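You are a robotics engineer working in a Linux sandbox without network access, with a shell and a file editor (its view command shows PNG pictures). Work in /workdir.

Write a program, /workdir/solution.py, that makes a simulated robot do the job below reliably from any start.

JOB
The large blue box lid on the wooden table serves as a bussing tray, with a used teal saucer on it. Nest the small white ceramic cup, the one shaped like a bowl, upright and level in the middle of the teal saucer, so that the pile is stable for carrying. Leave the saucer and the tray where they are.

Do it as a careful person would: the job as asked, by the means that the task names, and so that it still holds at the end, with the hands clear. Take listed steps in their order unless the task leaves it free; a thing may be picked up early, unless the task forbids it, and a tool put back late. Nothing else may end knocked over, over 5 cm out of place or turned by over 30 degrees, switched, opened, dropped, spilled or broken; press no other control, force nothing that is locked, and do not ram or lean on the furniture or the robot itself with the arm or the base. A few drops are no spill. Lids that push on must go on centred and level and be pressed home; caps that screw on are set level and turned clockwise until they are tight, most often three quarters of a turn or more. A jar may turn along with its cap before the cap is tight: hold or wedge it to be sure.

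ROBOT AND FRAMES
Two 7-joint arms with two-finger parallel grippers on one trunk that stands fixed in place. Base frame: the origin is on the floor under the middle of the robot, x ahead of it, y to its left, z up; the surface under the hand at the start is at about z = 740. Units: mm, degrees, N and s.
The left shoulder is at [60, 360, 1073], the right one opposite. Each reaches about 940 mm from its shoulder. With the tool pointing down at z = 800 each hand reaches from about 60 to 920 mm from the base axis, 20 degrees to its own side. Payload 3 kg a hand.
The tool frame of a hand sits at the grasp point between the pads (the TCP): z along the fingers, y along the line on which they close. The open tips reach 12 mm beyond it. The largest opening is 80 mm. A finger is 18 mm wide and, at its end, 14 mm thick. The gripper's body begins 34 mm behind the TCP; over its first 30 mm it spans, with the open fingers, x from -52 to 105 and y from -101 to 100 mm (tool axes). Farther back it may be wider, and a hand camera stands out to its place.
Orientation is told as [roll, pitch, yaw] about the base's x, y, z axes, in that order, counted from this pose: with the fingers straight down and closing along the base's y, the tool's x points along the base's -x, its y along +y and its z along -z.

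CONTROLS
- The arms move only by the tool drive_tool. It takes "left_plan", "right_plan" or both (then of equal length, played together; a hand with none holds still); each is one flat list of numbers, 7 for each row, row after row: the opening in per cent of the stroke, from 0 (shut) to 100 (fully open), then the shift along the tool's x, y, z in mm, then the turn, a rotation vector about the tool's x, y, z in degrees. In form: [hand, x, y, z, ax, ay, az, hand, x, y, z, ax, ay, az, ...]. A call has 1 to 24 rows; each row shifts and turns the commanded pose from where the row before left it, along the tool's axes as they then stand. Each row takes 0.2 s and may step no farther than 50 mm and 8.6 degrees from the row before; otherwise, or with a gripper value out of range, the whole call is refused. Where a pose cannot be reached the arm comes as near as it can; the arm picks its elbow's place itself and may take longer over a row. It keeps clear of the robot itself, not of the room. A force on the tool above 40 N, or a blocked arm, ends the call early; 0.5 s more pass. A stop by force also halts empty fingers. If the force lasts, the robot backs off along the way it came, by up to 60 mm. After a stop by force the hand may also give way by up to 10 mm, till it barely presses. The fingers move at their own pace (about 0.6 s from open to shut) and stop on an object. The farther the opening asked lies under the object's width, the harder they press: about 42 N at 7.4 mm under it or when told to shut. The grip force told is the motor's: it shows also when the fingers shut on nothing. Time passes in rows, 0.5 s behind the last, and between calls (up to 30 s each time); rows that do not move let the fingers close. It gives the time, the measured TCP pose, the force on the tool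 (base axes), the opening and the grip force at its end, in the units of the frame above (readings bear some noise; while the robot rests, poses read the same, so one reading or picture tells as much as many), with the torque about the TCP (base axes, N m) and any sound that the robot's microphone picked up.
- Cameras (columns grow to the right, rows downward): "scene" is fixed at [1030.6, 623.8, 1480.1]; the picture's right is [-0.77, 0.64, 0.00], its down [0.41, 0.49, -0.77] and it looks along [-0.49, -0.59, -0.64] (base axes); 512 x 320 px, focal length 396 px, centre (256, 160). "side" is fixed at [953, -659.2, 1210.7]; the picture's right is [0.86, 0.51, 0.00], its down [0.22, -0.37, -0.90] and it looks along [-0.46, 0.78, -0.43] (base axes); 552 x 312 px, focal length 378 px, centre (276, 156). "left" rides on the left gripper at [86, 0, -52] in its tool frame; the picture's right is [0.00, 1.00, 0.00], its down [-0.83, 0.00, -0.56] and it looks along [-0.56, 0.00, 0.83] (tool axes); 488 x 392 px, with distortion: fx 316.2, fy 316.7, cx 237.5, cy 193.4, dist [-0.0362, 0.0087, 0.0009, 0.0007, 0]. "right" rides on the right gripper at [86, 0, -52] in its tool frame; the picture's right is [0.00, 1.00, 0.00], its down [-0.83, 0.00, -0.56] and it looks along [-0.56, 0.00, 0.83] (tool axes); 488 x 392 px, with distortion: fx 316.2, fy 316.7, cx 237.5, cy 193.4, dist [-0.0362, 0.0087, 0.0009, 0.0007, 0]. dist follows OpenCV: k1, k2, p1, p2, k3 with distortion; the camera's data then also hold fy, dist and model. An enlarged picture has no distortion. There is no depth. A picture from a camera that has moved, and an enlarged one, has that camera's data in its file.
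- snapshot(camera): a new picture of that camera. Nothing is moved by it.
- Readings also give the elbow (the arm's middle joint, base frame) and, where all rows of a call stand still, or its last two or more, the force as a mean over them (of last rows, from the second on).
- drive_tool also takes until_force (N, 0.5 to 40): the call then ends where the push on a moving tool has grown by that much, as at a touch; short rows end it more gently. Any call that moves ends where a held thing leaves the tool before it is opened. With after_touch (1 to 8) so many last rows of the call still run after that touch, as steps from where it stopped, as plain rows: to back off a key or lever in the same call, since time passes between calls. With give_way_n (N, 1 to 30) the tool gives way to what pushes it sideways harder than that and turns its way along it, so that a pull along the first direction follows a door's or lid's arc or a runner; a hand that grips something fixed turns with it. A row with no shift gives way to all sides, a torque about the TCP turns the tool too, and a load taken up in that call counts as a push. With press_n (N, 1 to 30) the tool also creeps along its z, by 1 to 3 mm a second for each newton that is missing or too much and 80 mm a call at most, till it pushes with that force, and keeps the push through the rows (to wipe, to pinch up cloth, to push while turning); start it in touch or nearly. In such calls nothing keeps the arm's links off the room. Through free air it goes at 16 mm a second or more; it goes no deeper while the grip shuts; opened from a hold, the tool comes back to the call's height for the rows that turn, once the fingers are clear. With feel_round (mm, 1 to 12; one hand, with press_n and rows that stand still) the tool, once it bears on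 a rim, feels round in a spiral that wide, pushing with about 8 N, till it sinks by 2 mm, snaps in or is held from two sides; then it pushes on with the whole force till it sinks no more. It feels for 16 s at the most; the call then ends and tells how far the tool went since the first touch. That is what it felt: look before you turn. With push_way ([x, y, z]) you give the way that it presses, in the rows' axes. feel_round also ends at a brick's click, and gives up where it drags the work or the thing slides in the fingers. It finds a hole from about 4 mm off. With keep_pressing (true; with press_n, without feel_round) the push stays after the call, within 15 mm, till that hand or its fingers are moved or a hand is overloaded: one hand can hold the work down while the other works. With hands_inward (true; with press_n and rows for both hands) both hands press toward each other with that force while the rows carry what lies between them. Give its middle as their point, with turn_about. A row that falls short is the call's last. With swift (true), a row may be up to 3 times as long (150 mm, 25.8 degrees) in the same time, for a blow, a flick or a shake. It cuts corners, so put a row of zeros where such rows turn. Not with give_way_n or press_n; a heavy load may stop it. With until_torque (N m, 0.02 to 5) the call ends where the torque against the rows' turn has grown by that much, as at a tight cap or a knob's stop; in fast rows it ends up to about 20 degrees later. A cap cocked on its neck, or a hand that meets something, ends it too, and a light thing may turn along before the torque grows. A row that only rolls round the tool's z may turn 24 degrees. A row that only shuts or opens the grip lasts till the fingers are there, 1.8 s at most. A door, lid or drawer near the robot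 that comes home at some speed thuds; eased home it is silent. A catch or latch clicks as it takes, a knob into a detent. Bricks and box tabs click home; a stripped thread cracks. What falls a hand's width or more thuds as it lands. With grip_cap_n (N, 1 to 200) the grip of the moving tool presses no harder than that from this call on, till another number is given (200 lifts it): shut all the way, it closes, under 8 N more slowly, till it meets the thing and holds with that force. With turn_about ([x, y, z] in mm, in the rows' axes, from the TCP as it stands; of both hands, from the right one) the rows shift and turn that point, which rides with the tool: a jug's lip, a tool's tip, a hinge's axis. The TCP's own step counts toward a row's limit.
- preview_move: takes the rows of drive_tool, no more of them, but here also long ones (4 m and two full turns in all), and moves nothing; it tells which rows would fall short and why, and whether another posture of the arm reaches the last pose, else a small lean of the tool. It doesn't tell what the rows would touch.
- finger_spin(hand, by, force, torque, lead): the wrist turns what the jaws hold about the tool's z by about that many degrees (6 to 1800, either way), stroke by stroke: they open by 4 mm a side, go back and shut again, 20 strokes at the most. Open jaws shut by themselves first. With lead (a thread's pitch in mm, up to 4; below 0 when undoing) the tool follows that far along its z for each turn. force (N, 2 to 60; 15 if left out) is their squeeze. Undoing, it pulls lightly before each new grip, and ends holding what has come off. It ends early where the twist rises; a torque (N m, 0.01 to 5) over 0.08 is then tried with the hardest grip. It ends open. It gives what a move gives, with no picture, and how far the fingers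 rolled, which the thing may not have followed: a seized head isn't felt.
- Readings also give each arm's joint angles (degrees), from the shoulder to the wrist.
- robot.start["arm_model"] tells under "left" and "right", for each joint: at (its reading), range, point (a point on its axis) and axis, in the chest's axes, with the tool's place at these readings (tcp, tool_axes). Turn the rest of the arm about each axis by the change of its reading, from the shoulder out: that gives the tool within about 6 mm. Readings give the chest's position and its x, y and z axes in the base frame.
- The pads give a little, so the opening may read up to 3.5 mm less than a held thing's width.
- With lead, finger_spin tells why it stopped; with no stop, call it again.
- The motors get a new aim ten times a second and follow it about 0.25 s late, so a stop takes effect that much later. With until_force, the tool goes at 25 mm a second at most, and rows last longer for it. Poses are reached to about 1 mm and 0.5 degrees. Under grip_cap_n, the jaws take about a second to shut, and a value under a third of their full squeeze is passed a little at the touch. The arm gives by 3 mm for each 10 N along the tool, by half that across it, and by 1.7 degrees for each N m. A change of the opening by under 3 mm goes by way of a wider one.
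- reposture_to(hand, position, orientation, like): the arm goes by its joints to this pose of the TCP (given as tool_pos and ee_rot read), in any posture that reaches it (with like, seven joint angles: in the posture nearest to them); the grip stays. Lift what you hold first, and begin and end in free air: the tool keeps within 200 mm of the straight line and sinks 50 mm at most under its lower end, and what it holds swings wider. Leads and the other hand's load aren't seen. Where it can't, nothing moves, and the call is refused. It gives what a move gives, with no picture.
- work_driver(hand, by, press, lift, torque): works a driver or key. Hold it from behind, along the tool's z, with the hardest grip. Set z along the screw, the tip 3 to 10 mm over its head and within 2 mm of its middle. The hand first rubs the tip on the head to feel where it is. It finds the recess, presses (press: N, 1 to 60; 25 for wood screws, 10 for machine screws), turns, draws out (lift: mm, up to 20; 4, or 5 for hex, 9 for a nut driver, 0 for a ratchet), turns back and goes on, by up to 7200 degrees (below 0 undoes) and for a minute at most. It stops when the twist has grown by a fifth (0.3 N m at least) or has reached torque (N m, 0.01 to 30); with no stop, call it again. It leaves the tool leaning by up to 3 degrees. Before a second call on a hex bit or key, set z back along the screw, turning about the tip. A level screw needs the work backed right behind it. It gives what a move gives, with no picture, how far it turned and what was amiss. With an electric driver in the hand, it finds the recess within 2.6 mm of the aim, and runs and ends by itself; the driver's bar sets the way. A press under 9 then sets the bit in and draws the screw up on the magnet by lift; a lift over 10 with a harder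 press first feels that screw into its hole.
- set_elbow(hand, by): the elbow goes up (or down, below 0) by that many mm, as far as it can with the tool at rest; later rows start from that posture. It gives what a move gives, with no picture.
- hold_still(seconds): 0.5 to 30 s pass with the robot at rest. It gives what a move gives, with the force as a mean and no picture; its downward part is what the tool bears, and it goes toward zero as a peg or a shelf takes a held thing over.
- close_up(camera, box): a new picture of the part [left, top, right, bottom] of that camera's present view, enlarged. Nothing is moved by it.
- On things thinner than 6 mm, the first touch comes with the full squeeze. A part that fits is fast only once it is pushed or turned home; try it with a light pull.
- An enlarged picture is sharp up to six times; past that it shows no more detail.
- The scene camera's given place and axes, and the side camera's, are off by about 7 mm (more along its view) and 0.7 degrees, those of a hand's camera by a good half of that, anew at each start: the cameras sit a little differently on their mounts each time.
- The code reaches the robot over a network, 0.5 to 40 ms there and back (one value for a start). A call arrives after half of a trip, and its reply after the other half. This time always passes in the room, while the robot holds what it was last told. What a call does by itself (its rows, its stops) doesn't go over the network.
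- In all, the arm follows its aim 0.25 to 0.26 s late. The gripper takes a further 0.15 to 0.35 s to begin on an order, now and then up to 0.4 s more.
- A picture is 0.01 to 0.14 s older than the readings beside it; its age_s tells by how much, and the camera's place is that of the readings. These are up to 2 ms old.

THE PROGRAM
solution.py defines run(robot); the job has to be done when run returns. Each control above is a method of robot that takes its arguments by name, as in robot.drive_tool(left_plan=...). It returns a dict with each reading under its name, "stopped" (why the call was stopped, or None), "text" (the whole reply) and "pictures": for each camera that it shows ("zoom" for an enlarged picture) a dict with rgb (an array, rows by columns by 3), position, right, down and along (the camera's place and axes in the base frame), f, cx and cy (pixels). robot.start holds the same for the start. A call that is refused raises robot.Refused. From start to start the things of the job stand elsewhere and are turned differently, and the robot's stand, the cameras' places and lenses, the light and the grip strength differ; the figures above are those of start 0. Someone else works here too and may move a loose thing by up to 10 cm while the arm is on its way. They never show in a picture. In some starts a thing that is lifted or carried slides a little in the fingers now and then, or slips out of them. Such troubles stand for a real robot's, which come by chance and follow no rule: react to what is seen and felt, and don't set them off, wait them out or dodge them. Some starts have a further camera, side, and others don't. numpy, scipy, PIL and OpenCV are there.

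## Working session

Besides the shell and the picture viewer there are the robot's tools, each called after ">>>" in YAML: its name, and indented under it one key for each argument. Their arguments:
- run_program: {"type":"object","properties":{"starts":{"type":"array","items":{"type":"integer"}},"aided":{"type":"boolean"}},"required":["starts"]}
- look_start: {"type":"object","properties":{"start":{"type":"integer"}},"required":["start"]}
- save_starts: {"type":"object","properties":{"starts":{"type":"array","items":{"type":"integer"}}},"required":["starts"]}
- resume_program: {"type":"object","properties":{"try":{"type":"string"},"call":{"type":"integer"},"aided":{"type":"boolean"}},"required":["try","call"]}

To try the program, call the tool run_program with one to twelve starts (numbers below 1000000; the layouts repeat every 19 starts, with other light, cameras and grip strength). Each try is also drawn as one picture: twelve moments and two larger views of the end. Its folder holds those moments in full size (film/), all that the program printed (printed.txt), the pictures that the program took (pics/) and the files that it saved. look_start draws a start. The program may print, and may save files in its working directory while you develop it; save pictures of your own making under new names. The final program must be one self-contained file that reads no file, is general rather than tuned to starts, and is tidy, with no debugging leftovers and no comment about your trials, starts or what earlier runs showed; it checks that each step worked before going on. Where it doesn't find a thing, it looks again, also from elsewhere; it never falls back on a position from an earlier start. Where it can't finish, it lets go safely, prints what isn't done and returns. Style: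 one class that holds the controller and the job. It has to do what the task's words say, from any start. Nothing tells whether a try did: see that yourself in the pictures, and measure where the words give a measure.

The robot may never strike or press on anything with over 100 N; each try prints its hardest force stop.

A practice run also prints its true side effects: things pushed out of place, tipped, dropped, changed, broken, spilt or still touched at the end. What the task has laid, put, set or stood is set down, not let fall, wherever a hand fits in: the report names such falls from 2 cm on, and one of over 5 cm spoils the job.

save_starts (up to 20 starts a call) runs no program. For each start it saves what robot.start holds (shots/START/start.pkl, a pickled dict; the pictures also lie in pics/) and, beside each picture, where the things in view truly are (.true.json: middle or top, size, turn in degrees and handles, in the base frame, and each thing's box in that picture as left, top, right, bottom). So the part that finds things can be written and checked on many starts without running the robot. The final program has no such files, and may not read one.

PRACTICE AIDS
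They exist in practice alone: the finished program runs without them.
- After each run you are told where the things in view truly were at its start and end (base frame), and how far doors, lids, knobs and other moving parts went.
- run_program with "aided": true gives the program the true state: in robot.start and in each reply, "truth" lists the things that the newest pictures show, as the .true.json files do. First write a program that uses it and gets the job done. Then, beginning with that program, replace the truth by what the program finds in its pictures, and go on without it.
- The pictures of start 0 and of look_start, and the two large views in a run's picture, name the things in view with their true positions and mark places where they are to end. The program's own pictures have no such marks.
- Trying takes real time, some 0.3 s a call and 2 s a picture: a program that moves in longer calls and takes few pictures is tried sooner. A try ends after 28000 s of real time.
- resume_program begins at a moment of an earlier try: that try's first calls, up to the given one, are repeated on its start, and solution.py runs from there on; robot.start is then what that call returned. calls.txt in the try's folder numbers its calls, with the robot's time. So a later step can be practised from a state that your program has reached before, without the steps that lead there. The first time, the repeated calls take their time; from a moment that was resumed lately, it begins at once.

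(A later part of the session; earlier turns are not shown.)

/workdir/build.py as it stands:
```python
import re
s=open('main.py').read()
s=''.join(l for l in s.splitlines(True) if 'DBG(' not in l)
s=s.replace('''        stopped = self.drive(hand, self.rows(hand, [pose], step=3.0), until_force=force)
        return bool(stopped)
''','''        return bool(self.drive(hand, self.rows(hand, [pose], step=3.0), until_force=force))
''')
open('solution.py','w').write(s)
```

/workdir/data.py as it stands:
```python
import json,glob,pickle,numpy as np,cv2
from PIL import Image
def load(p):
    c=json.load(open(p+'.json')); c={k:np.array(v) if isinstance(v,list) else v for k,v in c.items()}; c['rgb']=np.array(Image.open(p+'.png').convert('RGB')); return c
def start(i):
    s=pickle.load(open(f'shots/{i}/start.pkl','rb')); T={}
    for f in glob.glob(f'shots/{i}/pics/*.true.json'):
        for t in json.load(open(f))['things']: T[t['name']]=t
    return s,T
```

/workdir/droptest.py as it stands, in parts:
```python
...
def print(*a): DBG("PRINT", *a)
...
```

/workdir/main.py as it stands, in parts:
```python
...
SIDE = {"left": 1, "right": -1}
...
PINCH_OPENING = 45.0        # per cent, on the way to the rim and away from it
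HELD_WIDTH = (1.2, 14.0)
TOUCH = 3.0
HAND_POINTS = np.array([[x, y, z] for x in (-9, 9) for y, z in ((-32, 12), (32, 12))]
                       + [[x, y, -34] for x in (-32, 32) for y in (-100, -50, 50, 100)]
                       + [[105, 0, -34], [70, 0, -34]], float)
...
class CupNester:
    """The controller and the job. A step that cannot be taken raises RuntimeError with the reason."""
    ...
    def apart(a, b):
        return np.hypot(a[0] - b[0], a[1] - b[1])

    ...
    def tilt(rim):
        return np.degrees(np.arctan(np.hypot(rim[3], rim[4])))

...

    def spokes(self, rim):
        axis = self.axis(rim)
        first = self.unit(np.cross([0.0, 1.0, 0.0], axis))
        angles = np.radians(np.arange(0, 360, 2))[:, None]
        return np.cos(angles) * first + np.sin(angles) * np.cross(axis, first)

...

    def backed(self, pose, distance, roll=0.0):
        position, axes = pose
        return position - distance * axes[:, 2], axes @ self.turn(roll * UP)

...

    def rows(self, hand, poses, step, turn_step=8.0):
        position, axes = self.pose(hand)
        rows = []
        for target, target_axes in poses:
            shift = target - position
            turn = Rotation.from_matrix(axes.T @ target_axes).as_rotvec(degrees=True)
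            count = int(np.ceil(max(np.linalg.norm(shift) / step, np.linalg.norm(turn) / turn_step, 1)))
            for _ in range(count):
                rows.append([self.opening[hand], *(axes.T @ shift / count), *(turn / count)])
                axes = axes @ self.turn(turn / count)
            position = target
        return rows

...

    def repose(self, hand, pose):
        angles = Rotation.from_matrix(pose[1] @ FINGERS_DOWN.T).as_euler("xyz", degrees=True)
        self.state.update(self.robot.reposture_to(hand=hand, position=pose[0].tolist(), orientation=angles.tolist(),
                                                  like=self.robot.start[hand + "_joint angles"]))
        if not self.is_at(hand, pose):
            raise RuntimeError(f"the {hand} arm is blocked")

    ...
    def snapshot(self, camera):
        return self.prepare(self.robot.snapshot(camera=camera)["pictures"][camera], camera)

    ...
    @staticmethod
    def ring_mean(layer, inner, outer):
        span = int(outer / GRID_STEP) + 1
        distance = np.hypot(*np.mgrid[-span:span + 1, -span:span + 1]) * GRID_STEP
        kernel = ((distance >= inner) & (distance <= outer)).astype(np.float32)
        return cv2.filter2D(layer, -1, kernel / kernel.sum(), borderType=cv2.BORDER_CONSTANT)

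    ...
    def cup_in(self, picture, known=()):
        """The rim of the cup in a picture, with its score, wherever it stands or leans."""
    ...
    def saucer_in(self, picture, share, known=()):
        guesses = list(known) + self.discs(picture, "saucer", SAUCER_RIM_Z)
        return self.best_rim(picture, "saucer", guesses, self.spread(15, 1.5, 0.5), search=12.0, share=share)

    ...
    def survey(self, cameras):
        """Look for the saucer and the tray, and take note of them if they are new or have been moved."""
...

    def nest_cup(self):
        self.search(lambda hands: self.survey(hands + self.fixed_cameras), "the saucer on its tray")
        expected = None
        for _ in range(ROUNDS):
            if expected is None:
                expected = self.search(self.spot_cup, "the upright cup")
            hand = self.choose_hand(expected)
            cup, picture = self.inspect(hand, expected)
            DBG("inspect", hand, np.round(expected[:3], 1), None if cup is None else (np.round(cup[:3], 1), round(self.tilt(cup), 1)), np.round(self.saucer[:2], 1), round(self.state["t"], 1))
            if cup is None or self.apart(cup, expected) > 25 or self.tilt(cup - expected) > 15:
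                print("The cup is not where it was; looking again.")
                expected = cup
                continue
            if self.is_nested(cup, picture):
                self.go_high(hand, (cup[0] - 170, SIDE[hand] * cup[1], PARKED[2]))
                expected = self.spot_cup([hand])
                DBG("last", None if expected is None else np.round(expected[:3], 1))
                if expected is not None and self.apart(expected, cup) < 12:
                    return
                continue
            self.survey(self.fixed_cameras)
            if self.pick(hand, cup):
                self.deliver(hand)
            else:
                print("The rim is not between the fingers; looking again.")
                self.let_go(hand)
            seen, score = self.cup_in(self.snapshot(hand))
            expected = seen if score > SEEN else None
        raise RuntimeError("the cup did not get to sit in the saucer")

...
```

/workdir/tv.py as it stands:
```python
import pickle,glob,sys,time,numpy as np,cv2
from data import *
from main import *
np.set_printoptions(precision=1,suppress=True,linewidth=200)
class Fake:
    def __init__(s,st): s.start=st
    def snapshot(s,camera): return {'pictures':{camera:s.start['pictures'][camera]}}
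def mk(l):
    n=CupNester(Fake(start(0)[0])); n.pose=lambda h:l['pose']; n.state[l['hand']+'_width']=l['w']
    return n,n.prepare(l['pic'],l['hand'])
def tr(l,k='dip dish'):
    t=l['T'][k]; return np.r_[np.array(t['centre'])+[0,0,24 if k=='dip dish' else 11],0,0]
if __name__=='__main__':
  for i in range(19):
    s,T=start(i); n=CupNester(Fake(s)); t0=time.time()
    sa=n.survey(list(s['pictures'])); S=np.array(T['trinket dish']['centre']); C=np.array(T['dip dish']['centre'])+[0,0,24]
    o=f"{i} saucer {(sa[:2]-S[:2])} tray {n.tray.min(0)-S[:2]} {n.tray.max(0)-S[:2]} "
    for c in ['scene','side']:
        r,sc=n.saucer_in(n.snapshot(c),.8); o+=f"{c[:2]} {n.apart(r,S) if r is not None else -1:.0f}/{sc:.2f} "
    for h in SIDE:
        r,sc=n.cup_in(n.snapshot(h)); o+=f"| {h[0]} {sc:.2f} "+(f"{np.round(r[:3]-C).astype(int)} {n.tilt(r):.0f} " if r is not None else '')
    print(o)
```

```bash
cd /workdir && cat > t10.py <<'E'
from tv import *
import os,main
main.DBG=lambda *a:None
from multiprocessing import Pool
def one(i):
    s,T=start(i); s['pictures'].pop('side'); n=CupNester(Fake(s))
    sa=n.survey(list(s['pictures'])); S=np.array(T['trinket dish']['centre']); C=np.array(T['dip dish']['centre'])+[0,0,24]
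    if sa is None: return f"{i} no saucer"
    o=f"{i:6d} saucer {(sa[:2]-S[:2])} tray {n.tray.min(0)-S[:2]} {n.tray.max(0)-S[:2]} "
    r,sc=n.saucer_in(n.snapshot('scene'),.8); o+=f"sc {n.apart(r,S) if r is not None else -1:.0f}/{sc:.2f} "
    for h in SIDE:
        r,sc=n.cup_in(n.snapshot(h)); o+=f"| {h[0]} {sc:.2f} "+(f"{np.round(r[:3]-C).astype(int)} {n.tilt(r):.0f} " if r is not None else '')
    return o
with Pool(4) as p:
    for o in p.map(one,sorted(int(d) for d in os.listdir('shots'))): print(o)
E
python t10.py
(cat main.py; cat <<'E'

def run(robot):
    nester = CupNester(robot)
    nester.fixed_cameras = ["scene"]
    nester.run()
E
) > solution.py
```

```text
     0 saucer [-0.9 -1.5] tray [ -96. -156.] [ 96. 153.] sc 20/0.93 | l 0.99 [4 2 1] 1 | r 0.00 
     1 saucer [-8.3 -7. ] tray [-105. -162.] [ 96. 159.] sc 5/0.96 | l 0.98 [ 6  3 -7] 0 | r 0.00 
     2 saucer [-0.1  0.9] tray [ -96. -156.] [111. 153.] sc 18/0.98 | l 0.88 [ 3  3 -5] 1 | r 0.00 
     3 saucer [-4.6 -1.9] tray [-101. -156.] [ 94. 156.] sc 23/0.90 | l 0.89 [-3 -2  4] 1 | r 0.00 
     4 saucer [-2.9  0.6] tray [-100. -155.] [ 95. 157.] sc 6/1.00 | l 0.96 [-2  0  9] 1 | r 0.00 
     5 saucer [-6.   2.4] tray [-101. -156.] [103. 162.] sc 4/0.96 | l 0.81 [0 2 1] 1 | r 0.00 
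     6 saucer [-6.4 -0. ] tray [-101. -154.] [ 97. 155.] sc 8/0.94 | l 0.96 [-4  0  7] 1 | r 0.00 
     7 saucer [-6.6  3.4] tray [-102. -157.] [108. 164.] sc 9/0.95 | l 0.99 [-4  2  7] 1 | r 0.01 [-24 -14   4] 39 
     8 saucer [ 0.7 -3.6] tray [ -97. -159.] [ 98. 153.] sc 19/0.90 | l 0.99 [ 1 -5  3] 1 | r 0.00 
     9 saucer [-7.8 -1.1] tray [-104. -159.] [ 97. 162.] sc 12/0.99 | l 0.84 [-9  5  7] 1 | r 0.00 
    10 saucer [-3.4  1.5] tray [-102. -154.] [ 93. 155.] sc 9/0.86 | l 0.99 [-7  3  0] 1 | r 0.00 
    11 saucer [-3.4 -0.7] tray [-100. -162.] [104. 159.] sc 3/0.92 | l 0.96 [5 2 2] 1 | r 0.14 [-176 -179    6] 10 
    12 saucer [-2.  1.] tray [-100. -155.] [ 98. 157.] sc 15/0.95 | l 0.93 [-4 -2  4] 1 | r 0.13 [-108 -411   -1] 16 
    13 saucer [-2.6 -5.4] tray [ -98. -162.] [100. 159.] sc 10/0.99 | l 0.80 [-4 -2  1] 1 | r 0.00 
    14 saucer [-3.9 -5.5] tray [-100. -159.] [ 92. 150.] sc 24/0.93 | l 0.97 [-3  3  7] 0 | r 0.00 
    15 saucer [-2.4  5.4] tray [-100. -151.] [101. 164.] sc 12/0.98 | l 1.00 [-7  2  9] 0 | r 0.00 
    16 saucer [-0.3 -0.4] tray [-101. -160.] [106. 155.] sc 4/0.95 | l 0.97 [-8 -2  6] 0 | r 0.00 
    17 saucer [-9.4 -0.2] tray [-104. -174.] [ 94. 156.] sc 18/0.93 | l 0.88 [-9  0  4] 0 | r 0.00 
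    18 saucer [-3.7  1.6] tray [-100. -158.] [101. 157.] sc 13/0.96 | l 0.92 [-2  5  5] 1 | r 0.00 
  1001 saucer [-6.6  7. ] tray [-101. -147.] [ 94. 168.] sc 22/0.98 | l 0.00 | r 0.00 
  2002 saucer [1.1 5.8] tray [ -96. -151.] [102. 164.] sc 21/0.99 | l 0.95 [5 1 0] 1 | r 0.00 
  3003 saucer [-2.4  0.9] tray [ -99. -156.] [ 99. 168.] sc 15/0.85 | l 0.95 [-2  3 -2] 1 | r 0.00 
  4004 saucer [1.5 1.4] tray [ -91. -156.] [107. 165.] sc 30/1.00 | l 0.99 [ 5  0 -7] 2 | r 0.00 
  5005 saucer [-4.  -5.1] tray [-100. -156.] [ 92. 156.] sc 1/0.87 | l 0.96 [-3 -1  0] 1 | r 0.80 [ 4 -4 -5] 1 
  6006 saucer [-3.  3.] tray [ -99. -153.] [ 99. 162.] sc 20/0.97 | l 0.80 [-8  0 -1] 1 | r 0.00 
 70007 saucer [-0.4  6.6] tray [ -97. -147.] [ 95. 162.] sc 3/0.99 | l 0.85 [ 0  0 -4] 2 | r 0.12 [ 343 -188   -4] 9 
 80008 saucer [-3.9 -7.6] tray [-100. -170.] [101. 154.] sc 15/1.00 | l 0.81 [-5 -6  4] 1 | r 0.00 
 90009 saucer [-7.2  7.3] tray [-101.3 -151.9] [102.8 167.1] sc 11/0.95 | l 0.71 [-3  2  3] 3 | r 0.00 
100010 saucer [-2.8 -2.8] tray [ -98. -159.] [106. 153.] sc 2/1.00 | l 0.19 [-211  445   12] 9 | r 0.00 
123456 saucer [-3.2  1.3] tray [-101. -153.] [ 97. 156.] sc 11/0.83 | l 0.80 [-3  5  3] 1 | r 0.19 [-364 -512   -4] 2 
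200011 saucer [-1.5  3. ] tray [ -98. -159.] [103. 162.] sc 7/0.91 | l 0.02 [-158  423   -5] 11 | r 0.07 [-225 -354   -1] 1 
300012 saucer [-4.1  0.9] tray [-102. -156.] [ 96. 159.] sc 11/1.00 | l 0.85 [-8  0  0] 1 | r 0.13 [ 150 -243   -6] 17 
400013 saucer [0.6 0.4] tray [ -95. -160.] [112. 164.] sc 14/0.92 | l 0.80 [-5  9  6] 1 | r 0.17 [-442 -312  -19] 2 
500014 saucer [-5.3  3.5] tray [-102. -160.] [ 93. 158.] sc 3/0.97 | l 0.98 [-7 -3  2] 1 | r 0.00 
600015 saucer [-4.7 -5.1] tray [-100. -162.] [ 95. 153.] sc 8/1.00 | l 0.95 [ 0  3 -2] 1 | r 0.00 
700016 saucer [0.4 1.9] tray [ -97. -152.] [ 95. 157.] sc 17/0.89 | l 0.96 [-7 -3  5] 2 | r 0.15 [ 239 -301   -4] 7 
800017 saucer [-5.3  2.4] tray [-101. -159.] [106. 156.] sc 14/0.87 | l 0.83 [-5  3  3] 0 | r 0.00 
900018 saucer [-10.2  -5.1] tray [-105. -163.] [ 93. 152.] sc 11/0.99 | l 0.99 [-1  0 -3] 1 | r 0.00 
999999 saucer [-7.5  5.4] tray [-105. -148.] [ 87. 161.] sc 13/0.94 | l 0.90 [-1  0  5] 1 | r 0.00 
```

>>> run_program:
  starts: [1001,2002,3003,4004,5005,6006]
  aided: true

```text
start 1001: the program ran to its end; ended at 88 s after 70 calls; force stops 0; side effects: none; picture: runs/015_start1001/film.png
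truly, at the start (base frame, mm): dip dish middle [850.0, 343.0, 765.0], turned -130.0 degrees; trinket dish middle [800.0, -200.0, 789.0], turned -90.0 degrees; box lid middle [800.0, -200.0, 758.0], turned -90.0 degrees
truly, at the end (base frame, mm): dip dish middle [800.0, -199.0, 806.0], turned -156.0 degrees; trinket dish middle [800.0, -199.0, 789.0], turned -88.0 degrees; box lid middle [800.0, -200.0, 758.0], turned -90.0 degrees; top turn clip middle [950.0, -156.0, 757.0], turned to 0.0 degrees (shut 0.0, open 90.0)
truly, parts that move: cream candle key slides from 0 (shut) to 2 (open) mm: -0 at the start, -0 to -0 on the way, -0 at the end; green candle key slides from 0 (shut) to 2 (open) mm: -0 at the start, -0 to -0 on the way, -0 at the end; left framing table drawer slides from 0 (shut) to 685 (open) mm: 0 at the start, 0 to 0 on the way, 0 at the end; top turn clip turns from 0 (shut) to 90 (open) degrees: 0 at the start, 0 to 0 on the way, 0 at the end; right turn clip turns from 0 (shut) to 90 (open) degrees: 0 at the start, 0 to 0 on the way, 0 at the end; walnut frame easel leg turns from 0 (shut) to 32 (open) degrees: -0 at the start, -0 to -0 on the way, -0 at the end; left turn clip turns from 0 (shut) to 90 (open) degrees: 0 at the start, 0 to 0 on the way, 0 at the end; bottom turn clip turns from 0 (shut) to 90 (open) degrees: 0 at the start, 0 to 0 on the way, 0 at the end
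The cup is 0.8 mm from the saucer's middle and tilts 0.3 degrees.
Done: the cup is nested in the saucer.

start 2002: the program ran to its end; ended at 49 s after 42 calls; force stops 0; side effects: none; picture: runs/015_start2002/film.png
truly, at the start (base frame, mm): dip dish middle [732.0, 146.0, 765.0], turned -132.0 degrees; trinket dish middle [750.0, -250.0, 789.0], turned -90.0 degrees; box lid middle [750.0, -250.0, 758.0], turned -90.0 degrees; top rail middle [980.0, -450.0, 957.0], turned 78.0 degrees; cream candle key middle [899.0, 220.0, 760.0], slid to -0.0 (shut 0.0, open 2.0); top turn clip middle [900.0, -206.0, 757.0], turned to 0.0 degrees (shut 0.0, open 90.0); flameless candle middle [930.0, 220.0, 791.0], turned -90.0 degrees
truly, at the end (base frame, mm): dip dish middle [750.0, -249.0, 806.0], turned -158.0 degrees; trinket dish middle [750.0, -249.0, 789.0], turned -90.0 degrees; box lid middle [750.0, -250.0, 758.0], turned -90.0 degrees; top turn clip middle [900.0, -206.0, 757.0], turned to 0.0 degrees (shut 0.0, open 90.0)
truly, parts that move: cream candle key slides from 0 (shut) to 2 (open) mm: -0 at the start, -0 to -0 on the way, -0 at the end; top turn clip turns from 0 (shut) to 90 (open) degrees: 0 at the start, 0 to 0 on the way, 0 at the end; green candle key slides from 0 (shut) to 2 (open) mm: -0 at the start, -0 to -0 on the way, -0 at the end; right turn clip turns from 0 (shut) to 90 (open) degrees: 0 at the start, 0 to 0 on the way, 0 at the end; left framing table drawer slides from 0 (shut) to 685 (open) mm: 0 at the start, 0 to 0 on the way, 0 at the end; walnut frame easel leg turns from 0 (shut) to 32 (open) degrees: -0 at the start, -0 to -0 on the way, -0 at the end; left turn clip turns from 0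 (shut) to 90 (open) degrees: 0 at the start, 0 to 0 on the way, 0 at the end; bottom turn clip turns from 0 (shut) to 90 (open) degrees: 0 at the start, 0 to 0 on the way, 0 at the end
The cup is 0.6 mm from the saucer's middle and tilts 0.2 degrees.
Done: the cup is nested in the saucer.

start 3003: the program ran to its end; ended at 45 s after 40 calls; force stops 0; side effects: none; picture: runs/015_start3003/film.png
truly, at the start (base frame, mm): dip dish middle [760.0, 120.0, 765.0], turned 108.0 degrees; trinket dish middle [750.0, -200.0, 789.0], turned -90.0 degrees; box lid middle [750.0, -200.0, 758.0], turned -90.0 degrees; cream candle key middle [899.0, 270.0, 760.0], slid to -0.0 (shut 0.0, open 2.0); flameless candle middle [930.0, 270.0, 791.0], turned -90.0 degrees; flameless candle middle [950.0, 380.0, 806.0], turned -90.0 degrees; green candle key middle [919.0, 380.0, 760.0], slid to -0.0 (shut 0.0, open 2.0); top rail middle [980.0, -400.0, 957.0], turned 78.0 degrees
truly, at the end (base frame, mm): dip dish middle [750.0, -201.0, 806.0], turned 86.0 degrees; trinket dish middle [750.0, -200.0, 789.0], turned -90.0 degrees; box lid middle [750.0, -200.0, 758.0], turned -90.0 degrees; top turn clip middle [900.0, -156.0, 757.0], turned to 0.0 degrees (shut 0.0, open 90.0)
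truly, parts that move: cream candle key slides from 0 (shut) to 2 (open) mm: -0 at the start, -0 to -0 on the way, -0 at the end; green candle key slides from 0 (shut) to 2 (open) mm: -0 at the start, -0 to -0 on the way, -0 at the end; top turn clip turns from 0 (shut) to 90 (open) degrees: 0 at the start, 0 to 0 on the way, 0 at the end; right turn clip turns from 0 (shut) to 90 (open) degrees: 0 at the start, 0 to 0 on the way, 0 at the end; walnut frame easel leg turns from 0 (shut) to 32 (open) degrees: -0 at the start, -0 to -0 on the way, -0 at the end; left framing table drawer slides from 0 (shut) to 685 (open) mm: 0 at the start, 0 to 0 on the way, 0 at the end; left turn clip turns from 0 (shut) to 90 (open) degrees: 0 at the start, 0 to 0 on the way, 0 at the end
The cup is 0.8 mm from the saucer's middle and tilts 0.6 degrees.
Done: the cup is nested in the saucer.

start 4004: the program ran to its end; ended at 51 s after 44 calls; force stops 0; side effects: none; picture: runs/015_start4004/film.png
truly, at the start (base frame, mm): dip dish middle [674.0, 201.0, 765.0], turned -79.0 degrees; trinket dish middle [700.0, -200.0, 789.0], turned -90.0 degrees; box lid middle [700.0, -200.0, 758.0], turned -90.0 degrees; cream candle key middle [849.0, 270.0, 760.0], slid to -0.0 (shut 0.0, open 2.0); flameless candle middle [880.0, 270.0, 791.0], turned -90.0 degrees; flameless candle middle [900.0, 380.0, 806.0], turned -90.0 degrees; green candle key middle [870.0, 380.0, 760.0], slid to -0.0 (shut 0.0, open 2.0); autumn print middle [920.0, 100.0, 741.0]; top turn clip middle [850.0, -156.0, 757.0], turned to 0.0 degrees (shut 0.0, open 90.0)
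truly, at the end (base frame, mm): dip dish middle [700.0, -200.0, 806.0], turned -103.0 degrees; trinket dish middle [700.0, -200.0, 789.0], turned -90.0 degrees; box lid middle [700.0, -200.0, 758.0], turned -90.0 degrees; top turn clip middle [850.0, -156.0, 757.0], turned to 0.0 degrees (shut 0.0, open 90.0)
truly, parts that move: cream candle key slides from 0 (shut) to 2 (open) mm: -0 at the start, -0 to -0 on the way, -0 at the end; green candle key slides from 0 (shut) to 2 (open) mm: -0 at the start, -0 to -0 on the way, -0 at the end; top turn clip turns from 0 (shut) to 90 (open) degrees: 0 at the start, 0 to 0 on the way, 0 at the end; right turn clip turns from 0 (shut) to 90 (open) degrees: 0 at the start, 0 to 0 on the way, 0 at the end; left framing table drawer slides from 0 (shut) to 685 (open) mm: 0 at the start, 0 to 0 on the way, 0 at the end; walnut frame easel leg turns from 0 (shut) to 32 (open) degrees: -0 at the start, -0 to -0 on the way, -0 at the end; left turn clip turns from 0 (shut) to 90 (open) degrees: 0 at the start, 0 to 0 on the way, 0 at the end; bottom turn clip turns from 0 (shut) to 90 (open) degrees: 0 at the start, 0 to 0 on the way, 0 at the end
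The cup is 0.6 mm from the saucer's middle and tilts 0.9 degrees.
Done: the cup is nested in the saucer.

start 5005: the program ran to its end; ended at 45 s after 38 calls; force stops 0; side effects: none; picture: runs/015_start5005/film.png
truly, at the start (base frame, mm): dip dish middle [738.0, 61.0, 765.0], turned -143.0 degrees; trinket dish middle [700.0, -200.0, 789.0], turned -90.0 degrees; box lid middle [700.0, -200.0, 758.0], turned -90.0 degrees; cream candle key middle [849.0, 270.0, 760.0], slid to -0.0 (shut 0.0, open 2.0); flameless candle middle [880.0, 270.0, 791.0], turned -90.0 degrees
truly, at the end (base frame, mm): dip dish middle [700.0, -200.0, 806.0], turned -160.0 degrees; trinket dish middle [700.0, -200.0, 789.0], turned -90.0 degrees; box lid middle [700.0, -200.0, 758.0], turned -90.0 degrees; top turn clip middle [850.0, -156.0, 757.0], turned to 0.0 degrees (shut 0.0, open 90.0)
truly, parts that move: cream candle key slides from 0 (shut) to 2 (open) mm: -0 at the start, -0 to -0 on the way, -0 at the end; top turn clip turns from 0 (shut) to 90 (open) degrees: 0 at the start, 0 to 0 on the way, 0 at the end; right turn clip turns from 0 (shut) to 90 (open) degrees: 0 at the start, 0 to 0 on the way, 0 at the end; walnut frame easel leg turns from 0 (shut) to 32 (open) degrees: -0 at the start, -0 to -0 on the way, -0 at the end; left turn clip turns from 0 (shut) to 90 (open) degrees: 0 at the start, 0 to 0 on the way, 0 at the end; bottom turn clip turns from 0 (shut) to 90 (open) degrees: 0 at the start, 0 to 0 on the way, 0 at the end; left framing table drawer slides from 0 (shut) to 685 (open) mm: 0 at the start, 0 to 0 on the way, 0 at the end; green candle key slides from 0 (shut) to 2 (open) mm: -0 at the start, -0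 to -0 on the way, -0 at the end
The cup is 0.6 mm from the saucer's middle and tilts 0.2 degrees.
Done: the cup is nested in the saucer.

start 6006: the program ran to its end; ended at 116 s after 89 calls; force stops 0; side effects: none; picture: runs/015_start6006/film.png
truly, at the start (base frame, mm): dip dish middle [827.0, 325.0, 765.0], turned -93.0 degrees; trinket dish middle [750.0, -200.0, 789.0], turned -90.0 degrees; box lid middle [750.0, -200.0, 758.0], turned -90.0 degrees
truly, at the end (base frame, mm): dip dish middle [750.0, -202.0, 806.0], turned -92.0 degrees; trinket dish middle [750.0, -202.0, 789.0], turned -90.0 degrees; box lid middle [750.0, -204.0, 758.0], turned -90.0 degrees; top turn clip middle [900.0, -156.0, 757.0], turned to 0.0 degrees (shut 0.0, open 90.0)
truly, parts that move: cream candle key slides from 0 (shut) to 2 (open) mm: -0 at the start, -0 to -0 on the way, -0 at the end; green candle key slides from 0 (shut) to 2 (open) mm: -0 at the start, -0 to -0 on the way, -0 at the end; left framing table drawer slides from 0 (shut) to 685 (open) mm: 0 at the start, 0 to 0 on the way, 0 at the end; right turn clip turns from 0 (shut) to 90 (open) degrees: 0 at the start, 0 to 0 on the way, 0 at the end; top turn clip turns from 0 (shut) to 90 (open) degrees: 0 at the start, 0 to 0 on the way, 0 at the end; walnut frame easel leg turns from 0 (shut) to 32 (open) degrees: -0 at the start, -0 to -0 on the way, -0 at the end; left turn clip turns from 0 (shut) to 90 (open) degrees: 0 at the start, 0 to 0 on the way, 0 at the end; bottom turn clip turns from 0 (shut) to 90 (open) degrees: 0 at the start, 0 to 0 on the way, 0 at the end
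The cup slipped out of the fingers.
The cup slid in the fingers; standing it down for a new hold.
The cup slipped out of the fingers.
The cup is 1.0 mm from the saucer's middle and tilts 0.8 degrees.
Done: the cup is nested in the saucer.
```

```bash
cd /workdir && cut -c1-170 runs/015_start6006/dbg.txt; python build.py; python -c "import solution"; grep -c DBG solution.py; wc -l solution.py
```

```text
roll 80.0 0.96 (([822.9, 325.7, 785.6]), (0.8))
roll 40.0 1.0 (([823.3, 328.1, 786.4]), (0.7))
roll 0.0 1.0 (([825.1, 329.2, 787. ]), (0.5))
calib left [825.5 326.   -3.2   1.   -2.2] 0.51
inspect left [821.7 325.1 784.5] (([825.5, 325.9, 789.4]), (0.4)) [ 747. -197.] 16.6
feel None [ 0.3 -1.3  1.1] [0.8, -0.4, 0.8]
open 0.98 [0.2 0.2 0. ] [ 0.2 -1.2  1.1]
held 1.0 [ 0.4  1.  -2.1] 1.2 2.5
held 0.98 [ 0.7  0.5 -2.6] 1.2 2.5
feel stopped in row 10 (left hand): the force on the tool changed by as muc [-0.5 -0.2  9.3] [0.5, 0.7, -1.8]
roll 80.0 0.93 (([752.4,  66.9, 788.8]), (1.1))
roll 40.0 0.95 (([750.6,  65.4, 788.5]), (0.9))
roll 0.0 0.99 (([749.6,  63.3, 788.7]), (0.3))
calib right [ 7.531e+02  6.340e+01  1.700e+00 -3.000e+00 -1.000e-01] 0.43
inspect right [751.7  64.4 789.9] (([752.9,  63.3, 789.7]), (0.3)) [ 747. -197.] 52.6
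feel None [-0.5  0.3  0.6] [-0.2, 0.0, -0.6]
open 0.86 [ 1.4  0.3 -0.3] [-0.4  0.3  0.9]
held 0.94 [-0.5  0.6 -0. ] 0.3 2.5
move stopped right stopped in row 8 (right hand): the held thing left the tool; the commanded pose is now the measured one [704. -68. 842.]
inspect right [723.1   9.7 793.8] (([723. ,   9.8, 793.3]), (7.9)) [ 747. -197.] 70.8
feel None [ 0.5 -0.6 -0.5] [0.7, 0.3, 0.5]
open 0.83 [ 0.6 -0.7 -0.7] [ 0.4 -0.7 -0.4]
held 0.46 [ 1.2 -4.4 -4.6] 2.5 2.1
held 0.21 [-0.2  0.5 -0.1] 0.4 2.1
feel stopped in row 4 (right hand): the force on the tool changed by as muc [ 0.  -0.2 26.2] [-0.5, -0.6, -0.5]
inspect right [735.8 -80.9 824.3] (([736. , -80.9, 824.2]), (0.6)) [ 747. -197.] 92.0
feel None [ 0.  -1.3  0.2] [0.2, -0.1, 0.7]
open 0.84 [ 1.1 -0.7 -0.9] [ 0.  -1.3  0.3]
held 0.6 [ 1.  -1.2 -2.8] 1.2 2.3
move stopped right stopped in row 9 (right hand): the held thing left the tool; the commanded pose is now the measured one [ 698. -209.  868.]
inspect right [ 749.9 -201.8  830.4] (([ 749.9, -202.1,  830.2]), (0.8)) [ 747. -197.] 110.2
crescent 0.32 [ 749.6 -203.   799.9] [ 750.3 -201.6  781.2]
last [ 748.5 -202.7  831.1]
0
764 solution.py
```

View /workdir/runs/015_start6006/film.png

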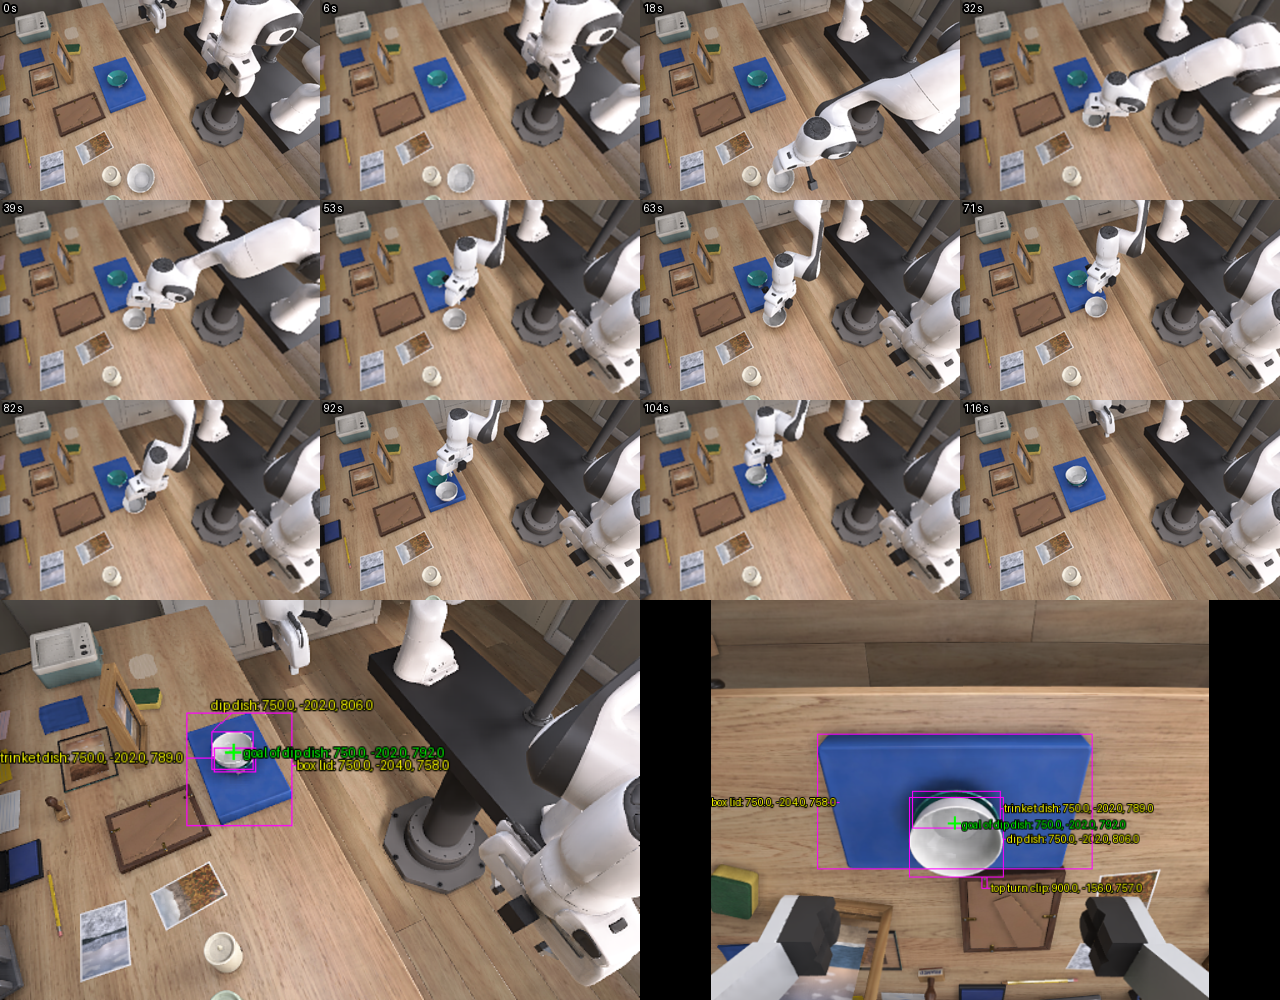

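```bash
cd /workdir && python - <<'E'
s=open('main.py').read()
s=s.replace('''HELD_WIDTH = (1.2, 14.0)
TOUCH = 3.0
HAND_POINTS = np.array([[x, y, z] for x in (-9, 9) for y, z in ((-32, 12), (32, 12))]
''','''HELD_WIDTH = (1.2, 14.0)    # the opening that a pinched wall may read as
TOUCH = 3.0

# The corners of the fingertips and of the gripper's body, in tool axes.
HAND_POINTS = np.array([[x, y, 12] for x in (-9, 9) for y in (-32, 32)]
''')
s=s.replace('''    def rows(self, hand, poses, step, turn_step=8.0):
''','''    def rows(self, hand, poses, step, turn_step=8.0):
        """The rows that lead from where the hand is through these poses."""
''')
s=s.replace('''    def repose(self, hand, pose):
''','''    def repose(self, hand, pose):
        """Go to a pose by the joints, in a posture like the one the arm began in."""
''')
s=s.replace('''    def ring_mean(layer, inner, outer):
''','''    def ring_mean(layer, inner, outer):
        """For each cell of the map, the mean of a layer over a ring round it."""
''')
s=s.replace('''    def spokes(self, rim):
''','''    def spokes(self, rim):
        """Unit vectors from the middle of a rim to its edge, all round."""
''')
s=s.replace('''    def nest_cup(self):
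''','''    def nest_cup(self):
        """Look at the cup and move it on, round after round, until it is seen to be nested."""
''')
s=s.replace('''    def backed(self, pose, distance, roll=0.0):
''','''    def backed(self, pose, distance, roll=0.0):
        """A pose drawn back along the fingers and rolled about them."""
''')
open('main.py','w').write(s)
E
python build.py; python -c "import solution"; awk 'length>120' solution.py; grep -nE "DBG|open\(|truth|start [0-9]" solution.py; md5sum solution.py; sed -n 520,775p solution.py
```

```text
9c35275e23b2a9838e462874a6618a96  solution.py
        """The rim of the cup in the hand, or None if the picture does not show it about where it was pinched."""
        position, axes = self.pose(hand)

        def cup_after(slide, twist):
            return self.pinched_cup(hand, (position + axes @ slide, axes @ self.turn(twist)))

        rest = np.zeros(3)
        proper = cup_after(rest, rest)
        play = np.array([cup_after(slide, rest) for slide in np.diag([1.0, 0.5, 4.0])]
                        + [cup_after(rest, twist) for twist in np.diag([1.0, 1.0, 1.5])]) - proper
        cup, score = self.fit_rim(self.snapshot(hand), "cup", proper, play.T @ play,
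                                  search=6.0, share=0.1, least=0.0)
        shifted = max(np.linalg.norm(cup[:3] - proper[:3]), self.tilt(cup - proper)) > SLID
        return None if shifted or score < HELD else cup

    # ------------------------------------------------------------------ handling the cup

    def holds(self, hand):
        return self.opening[hand] == 0 and HELD_WIDTH[0] < self.state[hand + "_width"] < HELD_WIDTH[1]

    def tries_new_hold(self):
        """Count a hold that looks wrong; tells whether to try another."""
        self.new_holds += 1
        return self.new_holds <= NEW_HOLDS

    def reaches(self, hand, place):
        return self.apart(self.shoulder[hand], place) < REACH

    def choose_hand(self, cup):
        """The hand that reaches both the cup and the saucer, else the one nearer to the cup."""
        hand = min(SIDE, key=lambda h: max(self.apart(self.shoulder[h], place) for place in (cup, self.saucer)))
        if self.reaches(hand, cup) and self.reaches(hand, self.saucer):
            return hand
        return min(SIDE, key=lambda h: self.apart(self.shoulder[h], cup))

    def choose_pinch(self, hand, cup):
        """A pinch that is in reach and keeps the hand off the table, the tray and the saucer, or None."""
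        beyond = max(self.apart(self.shoulder[hand], cup) - REACH - 5, 0)
        for lean in (min(WALL_LEAN + 0.35 * beyond, 30.0), 30.0):
            for swing in (0, 25, -25, 50, -50, 75, -75):
                pose = self.pinch_pose(hand, cup, swing * SIDE[hand], lean)
                clear = all(point[2] > self.surface_z(point) + 4 for point in pose[0] + HAND_POINTS @ pose[1].T)
                if clear and pose[1][2, 2] < -0.8 and self.in_reach(hand, [self.backed(pose, VIEW_BACK), pose]):
                    return pose
        return None

    def inspect(self, hand, cup):
        """Bring the hand over the cup's mouth; gives the cup as seen from there, or None, and the picture."""
        self.go_high(OTHER[hand], PARKED)
        self.opening[hand] = PINCH_OPENING
        leaning_pinch = self.choose_pinch(hand, cup) if self.tilt(cup) > 2 * LEANING else None
        position, axes = self.backed(leaning_pinch or self.pinch_pose(hand, self.level_rim(cup, cup[2])), VIEW_BACK)
        beyond = max(self.apart(self.shoulder[hand], cup) - REACH - 15, 0)
        view = position + beyond * self.unit((self.shoulder[hand] - position) * [1, 1, 0]), axes
        if hand not in self.camera_shift and not leaning_pinch:
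            self.calibrate(hand, view)
        if not self.is_at(hand, view) and not self.move(hand, [view]):
            self.go_high(hand, PARKED)
            return None, None
        picture = self.snapshot(hand)
        cup, score = self.cup_in(picture, [cup])
        return (cup if score > SEEN else None), picture

    def is_nested(self, cup, picture):
        """Whether the cup sits level in the middle of the saucer, whose edge shows beside it."""
        if self.apart(cup, self.saucer) > 2 * RIM_RADIUS:
            return False
        guesses = [self.saucer, self.level_rim(cup, SAUCER_RIM_Z)]
        saucer, score = self.saucer_in(picture, 0.7, guesses)
        if score < 0.15:
            return False
        self.saucer = self.level_rim(saucer, SAUCER_RIM_Z)
        off_centre, tilt = self.apart(cup, saucer), self.tilt(cup)
        print(f"The cup is {off_centre:.1f} mm from the saucer's middle and tilts {tilt:.1f} degrees.")
        return off_centre < CENTRED and tilt < LEVEL and abs(self.foot(cup)[2] - SAUCER_FLOOR_Z) < 6

    def pick(self, hand, cup):
        """Pinch the cup's rim; tells whether it is between the fingers."""
        if self.tilt(cup) < LEANING:
            foot_z = self.standing_z(cup)
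            cup = self.level_rim(cup, foot_z + CUP_RIM_HEIGHT if foot_z in (TABLE_Z, TRAY_Z) else cup[2])
        pinch = self.choose_pinch(hand, cup)
        if pinch is None:
            raise RuntimeError("the cup is out of reach")
        if not self.move(hand, [self.backed(pinch, VIEW_BACK - 15), self.backed(pinch, 32)], step=20.0):
            return False
        if self.feel_toward(hand, pinch, TOUCH + 1) and not self.is_at(hand, pinch):
            return False
        self.drive(hand, self.still_rows(hand, 1))
        seen, score = self.fit_rim(self.snapshot(hand), "cup", cup, self.spread(5, 2, 1.5), share=0.1, least=0.0)
        if (score < HELD or self.apart(seen, cup) > 8) and self.tries_new_hold():
            return False
        self.set_fingers(hand, 0.0)
        return self.holds(hand)

    def let_go(self, hand):
        self.set_fingers(hand, PINCH_OPENING)
        if self.state[hand + "_width"] < 25:
            self.set_fingers(hand, PINCH_OPENING)
        self.move(hand, [self.backed(self.pose(hand), VIEW_BACK)], step=15.0)

    def set_down(self, hand, foot_z):
        """Lower the cup until it stands, at about that height, and let go."""
        for beyond in (8.0, 20.0):
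            position, axes = self.pose(hand)
            height = self.foot(self.pinched_cup(hand, (position, axes)))[2] - foot_z
            if not self.holds(hand) or self.feel_toward(hand, (position - (height + beyond) * UP, axes), TOUCH):
                break
        self.let_go(hand)

    def carrying_z(self, place):
        """The height for the cup's foot over a place: low, with ramps up to the tray and over the saucer."""
        return CLEARANCE + max(TABLE_Z,
                               TRAY_Z - max(self.off_tray(place) - RIM_RADIUS - 5, 0),
                               SAUCER_RIM_Z + 2 - max(self.apart(place, self.saucer) - BESIDE_SAUCER + 26, 0))

    def carry(self, hand, corners, sag):
        """Carry the cup, level, by way of these places."""
        here, poses = self.pinched_cup(hand, self.pose(hand))[:2], []
        for corner in corners:
            count = int(self.apart(here, corner) / 18) + 1
            for place in np.linspace(here, corner[:2], count + 1)[1:]:
                cup = self.level_rim(place, self.carrying_z(place) + sag + CUP_RIM_HEIGHT)
                poses.append(self.pinch_pose(hand, cup))
            here = corner[:2]
        if not self.move(hand, poses, step=26.0) and self.holds(hand):
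            raise RuntimeError("the way of the cup is blocked")

    def beside_tray(self, cup):
        """The place next to the tray, on the cup's side of it, from which a hand can take it to the saucer."""
        place = np.array([self.tray[:, 0].mean(), self.saucer[1]])
        while self.off_tray(place) < BESIDE_TRAY:
            place[1] += 2.0 if cup[1] > self.saucer[1] else -2.0
        while max(self.apart(self.shoulder[hand], place) for hand in SIDE) > REACH - 12 \
                and place[0] > self.tray[:, 0].min() + RIM_RADIUS:
            place[0] -= 2.0
        return place

    def next_leg(self, hand, cup):
        """The corners of the next stretch toward the saucer; none when this hand has done its part."""
        from_saucer = self.apart(cup, self.saucer)
        beside = self.beside_tray(cup)
        passes_on = not self.reaches(hand, self.saucer)
        if passes_on and self.apart(cup, beside) < 6:
            return []
        if passes_on or abs(cup[1] - self.saucer[1]) > abs(beside[1] - self.saucer[1]) + 25:
            return [np.array([beside[0], cup[1]]), beside]
        if from_saucer > BESIDE_SAUCER + 25:
            return [self.saucer[:2] + BESIDE_SAUCER * self.unit(cup[:2] - self.saucer[:2])]
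        return [self.saucer[:2]] if from_saucer > 6 else []

    def centre_over_saucer(self, hand, cup):
        """Measure the saucer under the held cup and bring the cup's foot over its middle; tells if it is."""
        saucer, score = self.saucer_in(self.snapshot(hand), 0.7, [self.saucer])
        if score < GLIMPSED:
            before = self.saucer
            if self.survey([OTHER[hand]] + self.fixed_cameras) is before:
                raise RuntimeError("the saucer is not where it was")
            return False
        self.saucer = self.level_rim(saucer, SAUCER_RIM_Z)
        shift = (saucer[:3] - self.foot(cup)) * [1, 1, 0]
        if self.apart(saucer, self.pinched_cup(hand, self.pose(hand))) > 30:
            return False
        position, axes = self.pose(hand)
        return self.move(hand, [(position + shift - (CLEARANCE - 4) * UP, axes)], step=8.0)

    def deliver(self, hand):
        """Take the pinched cup as far toward the saucer as this hand and its hold allow, and stand it there."""
        position, axes = self.pose(hand)
        cup = self.pinched_cup(hand, (position, axes))
        lowest = self.foot(cup)[2] - CUP_FOOT_RADIUS * np.sin(np.radians(self.tilt(cup)))
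        lift = max(self.carrying_z(cup) - lowest, CLEARANCE / 2)
        self.move(hand, [(position + lift * UP, axes)], step=8.0)
        for _ in range(12):
            if not self.holds(hand):
                print("The cup slipped out of the fingers.")
                break
            seen = self.held_cup(hand)
            cup = self.pinched_cup(hand, self.pose(hand)) if seen is None else seen
            support = self.standing_z(cup)
            if seen is not None:
                self.new_holds = 0
            elif support in (TABLE_Z, TRAY_Z) and self.tries_new_hold():
                print("The cup slid in the fingers; standing it down for a new hold.")
                return self.set_down(hand, support)
            if support == TABLE_Z and self.off_tray(cup) < 1.5 * BESIDE_TRAY:
                self.survey(self.fixed_cameras)
            leg = self.next_leg(hand, cup)
            if leg:
                self.carry(hand, leg, SAG if seen is None else 0.0)
            elif not self.reaches(hand, self.saucer):
                return self.set_down(hand, TABLE_Z)
            elif self.centre_over_saucer(hand, cup):
                return self.set_down(hand, SAUCER_FLOOR_Z)
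        return self.release_safely(hand)

    def release_safely(self, hand):
        """Stand a held cup on the nearest place where it stands level, and open the hand."""
        if not self.holds(hand):
            return self.let_go(hand)
        here = self.pinched_cup(hand, self.pose(hand))[:2]
        ways = [here + size * np.array([np.cos(way), np.sin(way)])
                for size in range(0, 160, 20) for way in np.radians(np.arange(90, 450, 90))]
        place = next((way for way in ways if self.standing_z(way) is not None and self.reaches(hand, way)), here)
        position, axes = self.pose(hand)
        rise = max(self.carrying_z(place) - self.carrying_z(here), 0) * UP
        self.move(hand, [(position + rise, axes), (position + rise + np.r_[place - here, 0], axes)], step=15.0)
        return self.set_down(hand, self.standing_z(place) or TABLE_Z)

    # ------------------------------------------------------------------ the job

    def nest_cup(self):
        """Look at the cup and move it on, round after round, until it is seen to be nested."""
        self.search(lambda hands: self.survey(hands + self.fixed_cameras), "the saucer on its tray")
        expected = None
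        for _ in range(ROUNDS):
            if expected is None:
                expected = self.search(self.spot_cup, "the upright cup")
            hand = self.choose_hand(expected)
            cup, picture = self.inspect(hand, expected)
            if cup is None or self.apart(cup, expected) > 25 or self.tilt(cup - expected) > 15:
                print("The cup is not where it was; looking again.")
                expected = cup
                continue
            if self.is_nested(cup, picture):
                self.go_high(hand, (cup[0] - 170, SIDE[hand] * cup[1], PARKED[2]))
                expected = self.spot_cup([hand])
                if expected is not None and self.apart(expected, cup) < 12:
                    return
                continue
            self.survey(self.fixed_cameras)
            if self.pick(hand, cup):
                self.deliver(hand)
            else:
                print("The rim is not between the fingers; looking again.")
                self.let_go(hand)
            seen, score = self.cup_in(self.snapshot(hand))
            expected = seen if score > SEEN else None
        raise RuntimeError("the cup did not get to sit in the saucer")

    def run(self):
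        try:
            self.nest_cup()
            print("Done: the cup is nested in the saucer.")
        except (RuntimeError, self.robot.Refused) as reason:
            print(f"Not done: the cup is not nested in the saucer, as {reason}.")
            for hand in SIDE:
                if self.opening[hand] == 0:
                    self.release_safely(hand)


def run(robot):
    CupNester(robot).run()
```

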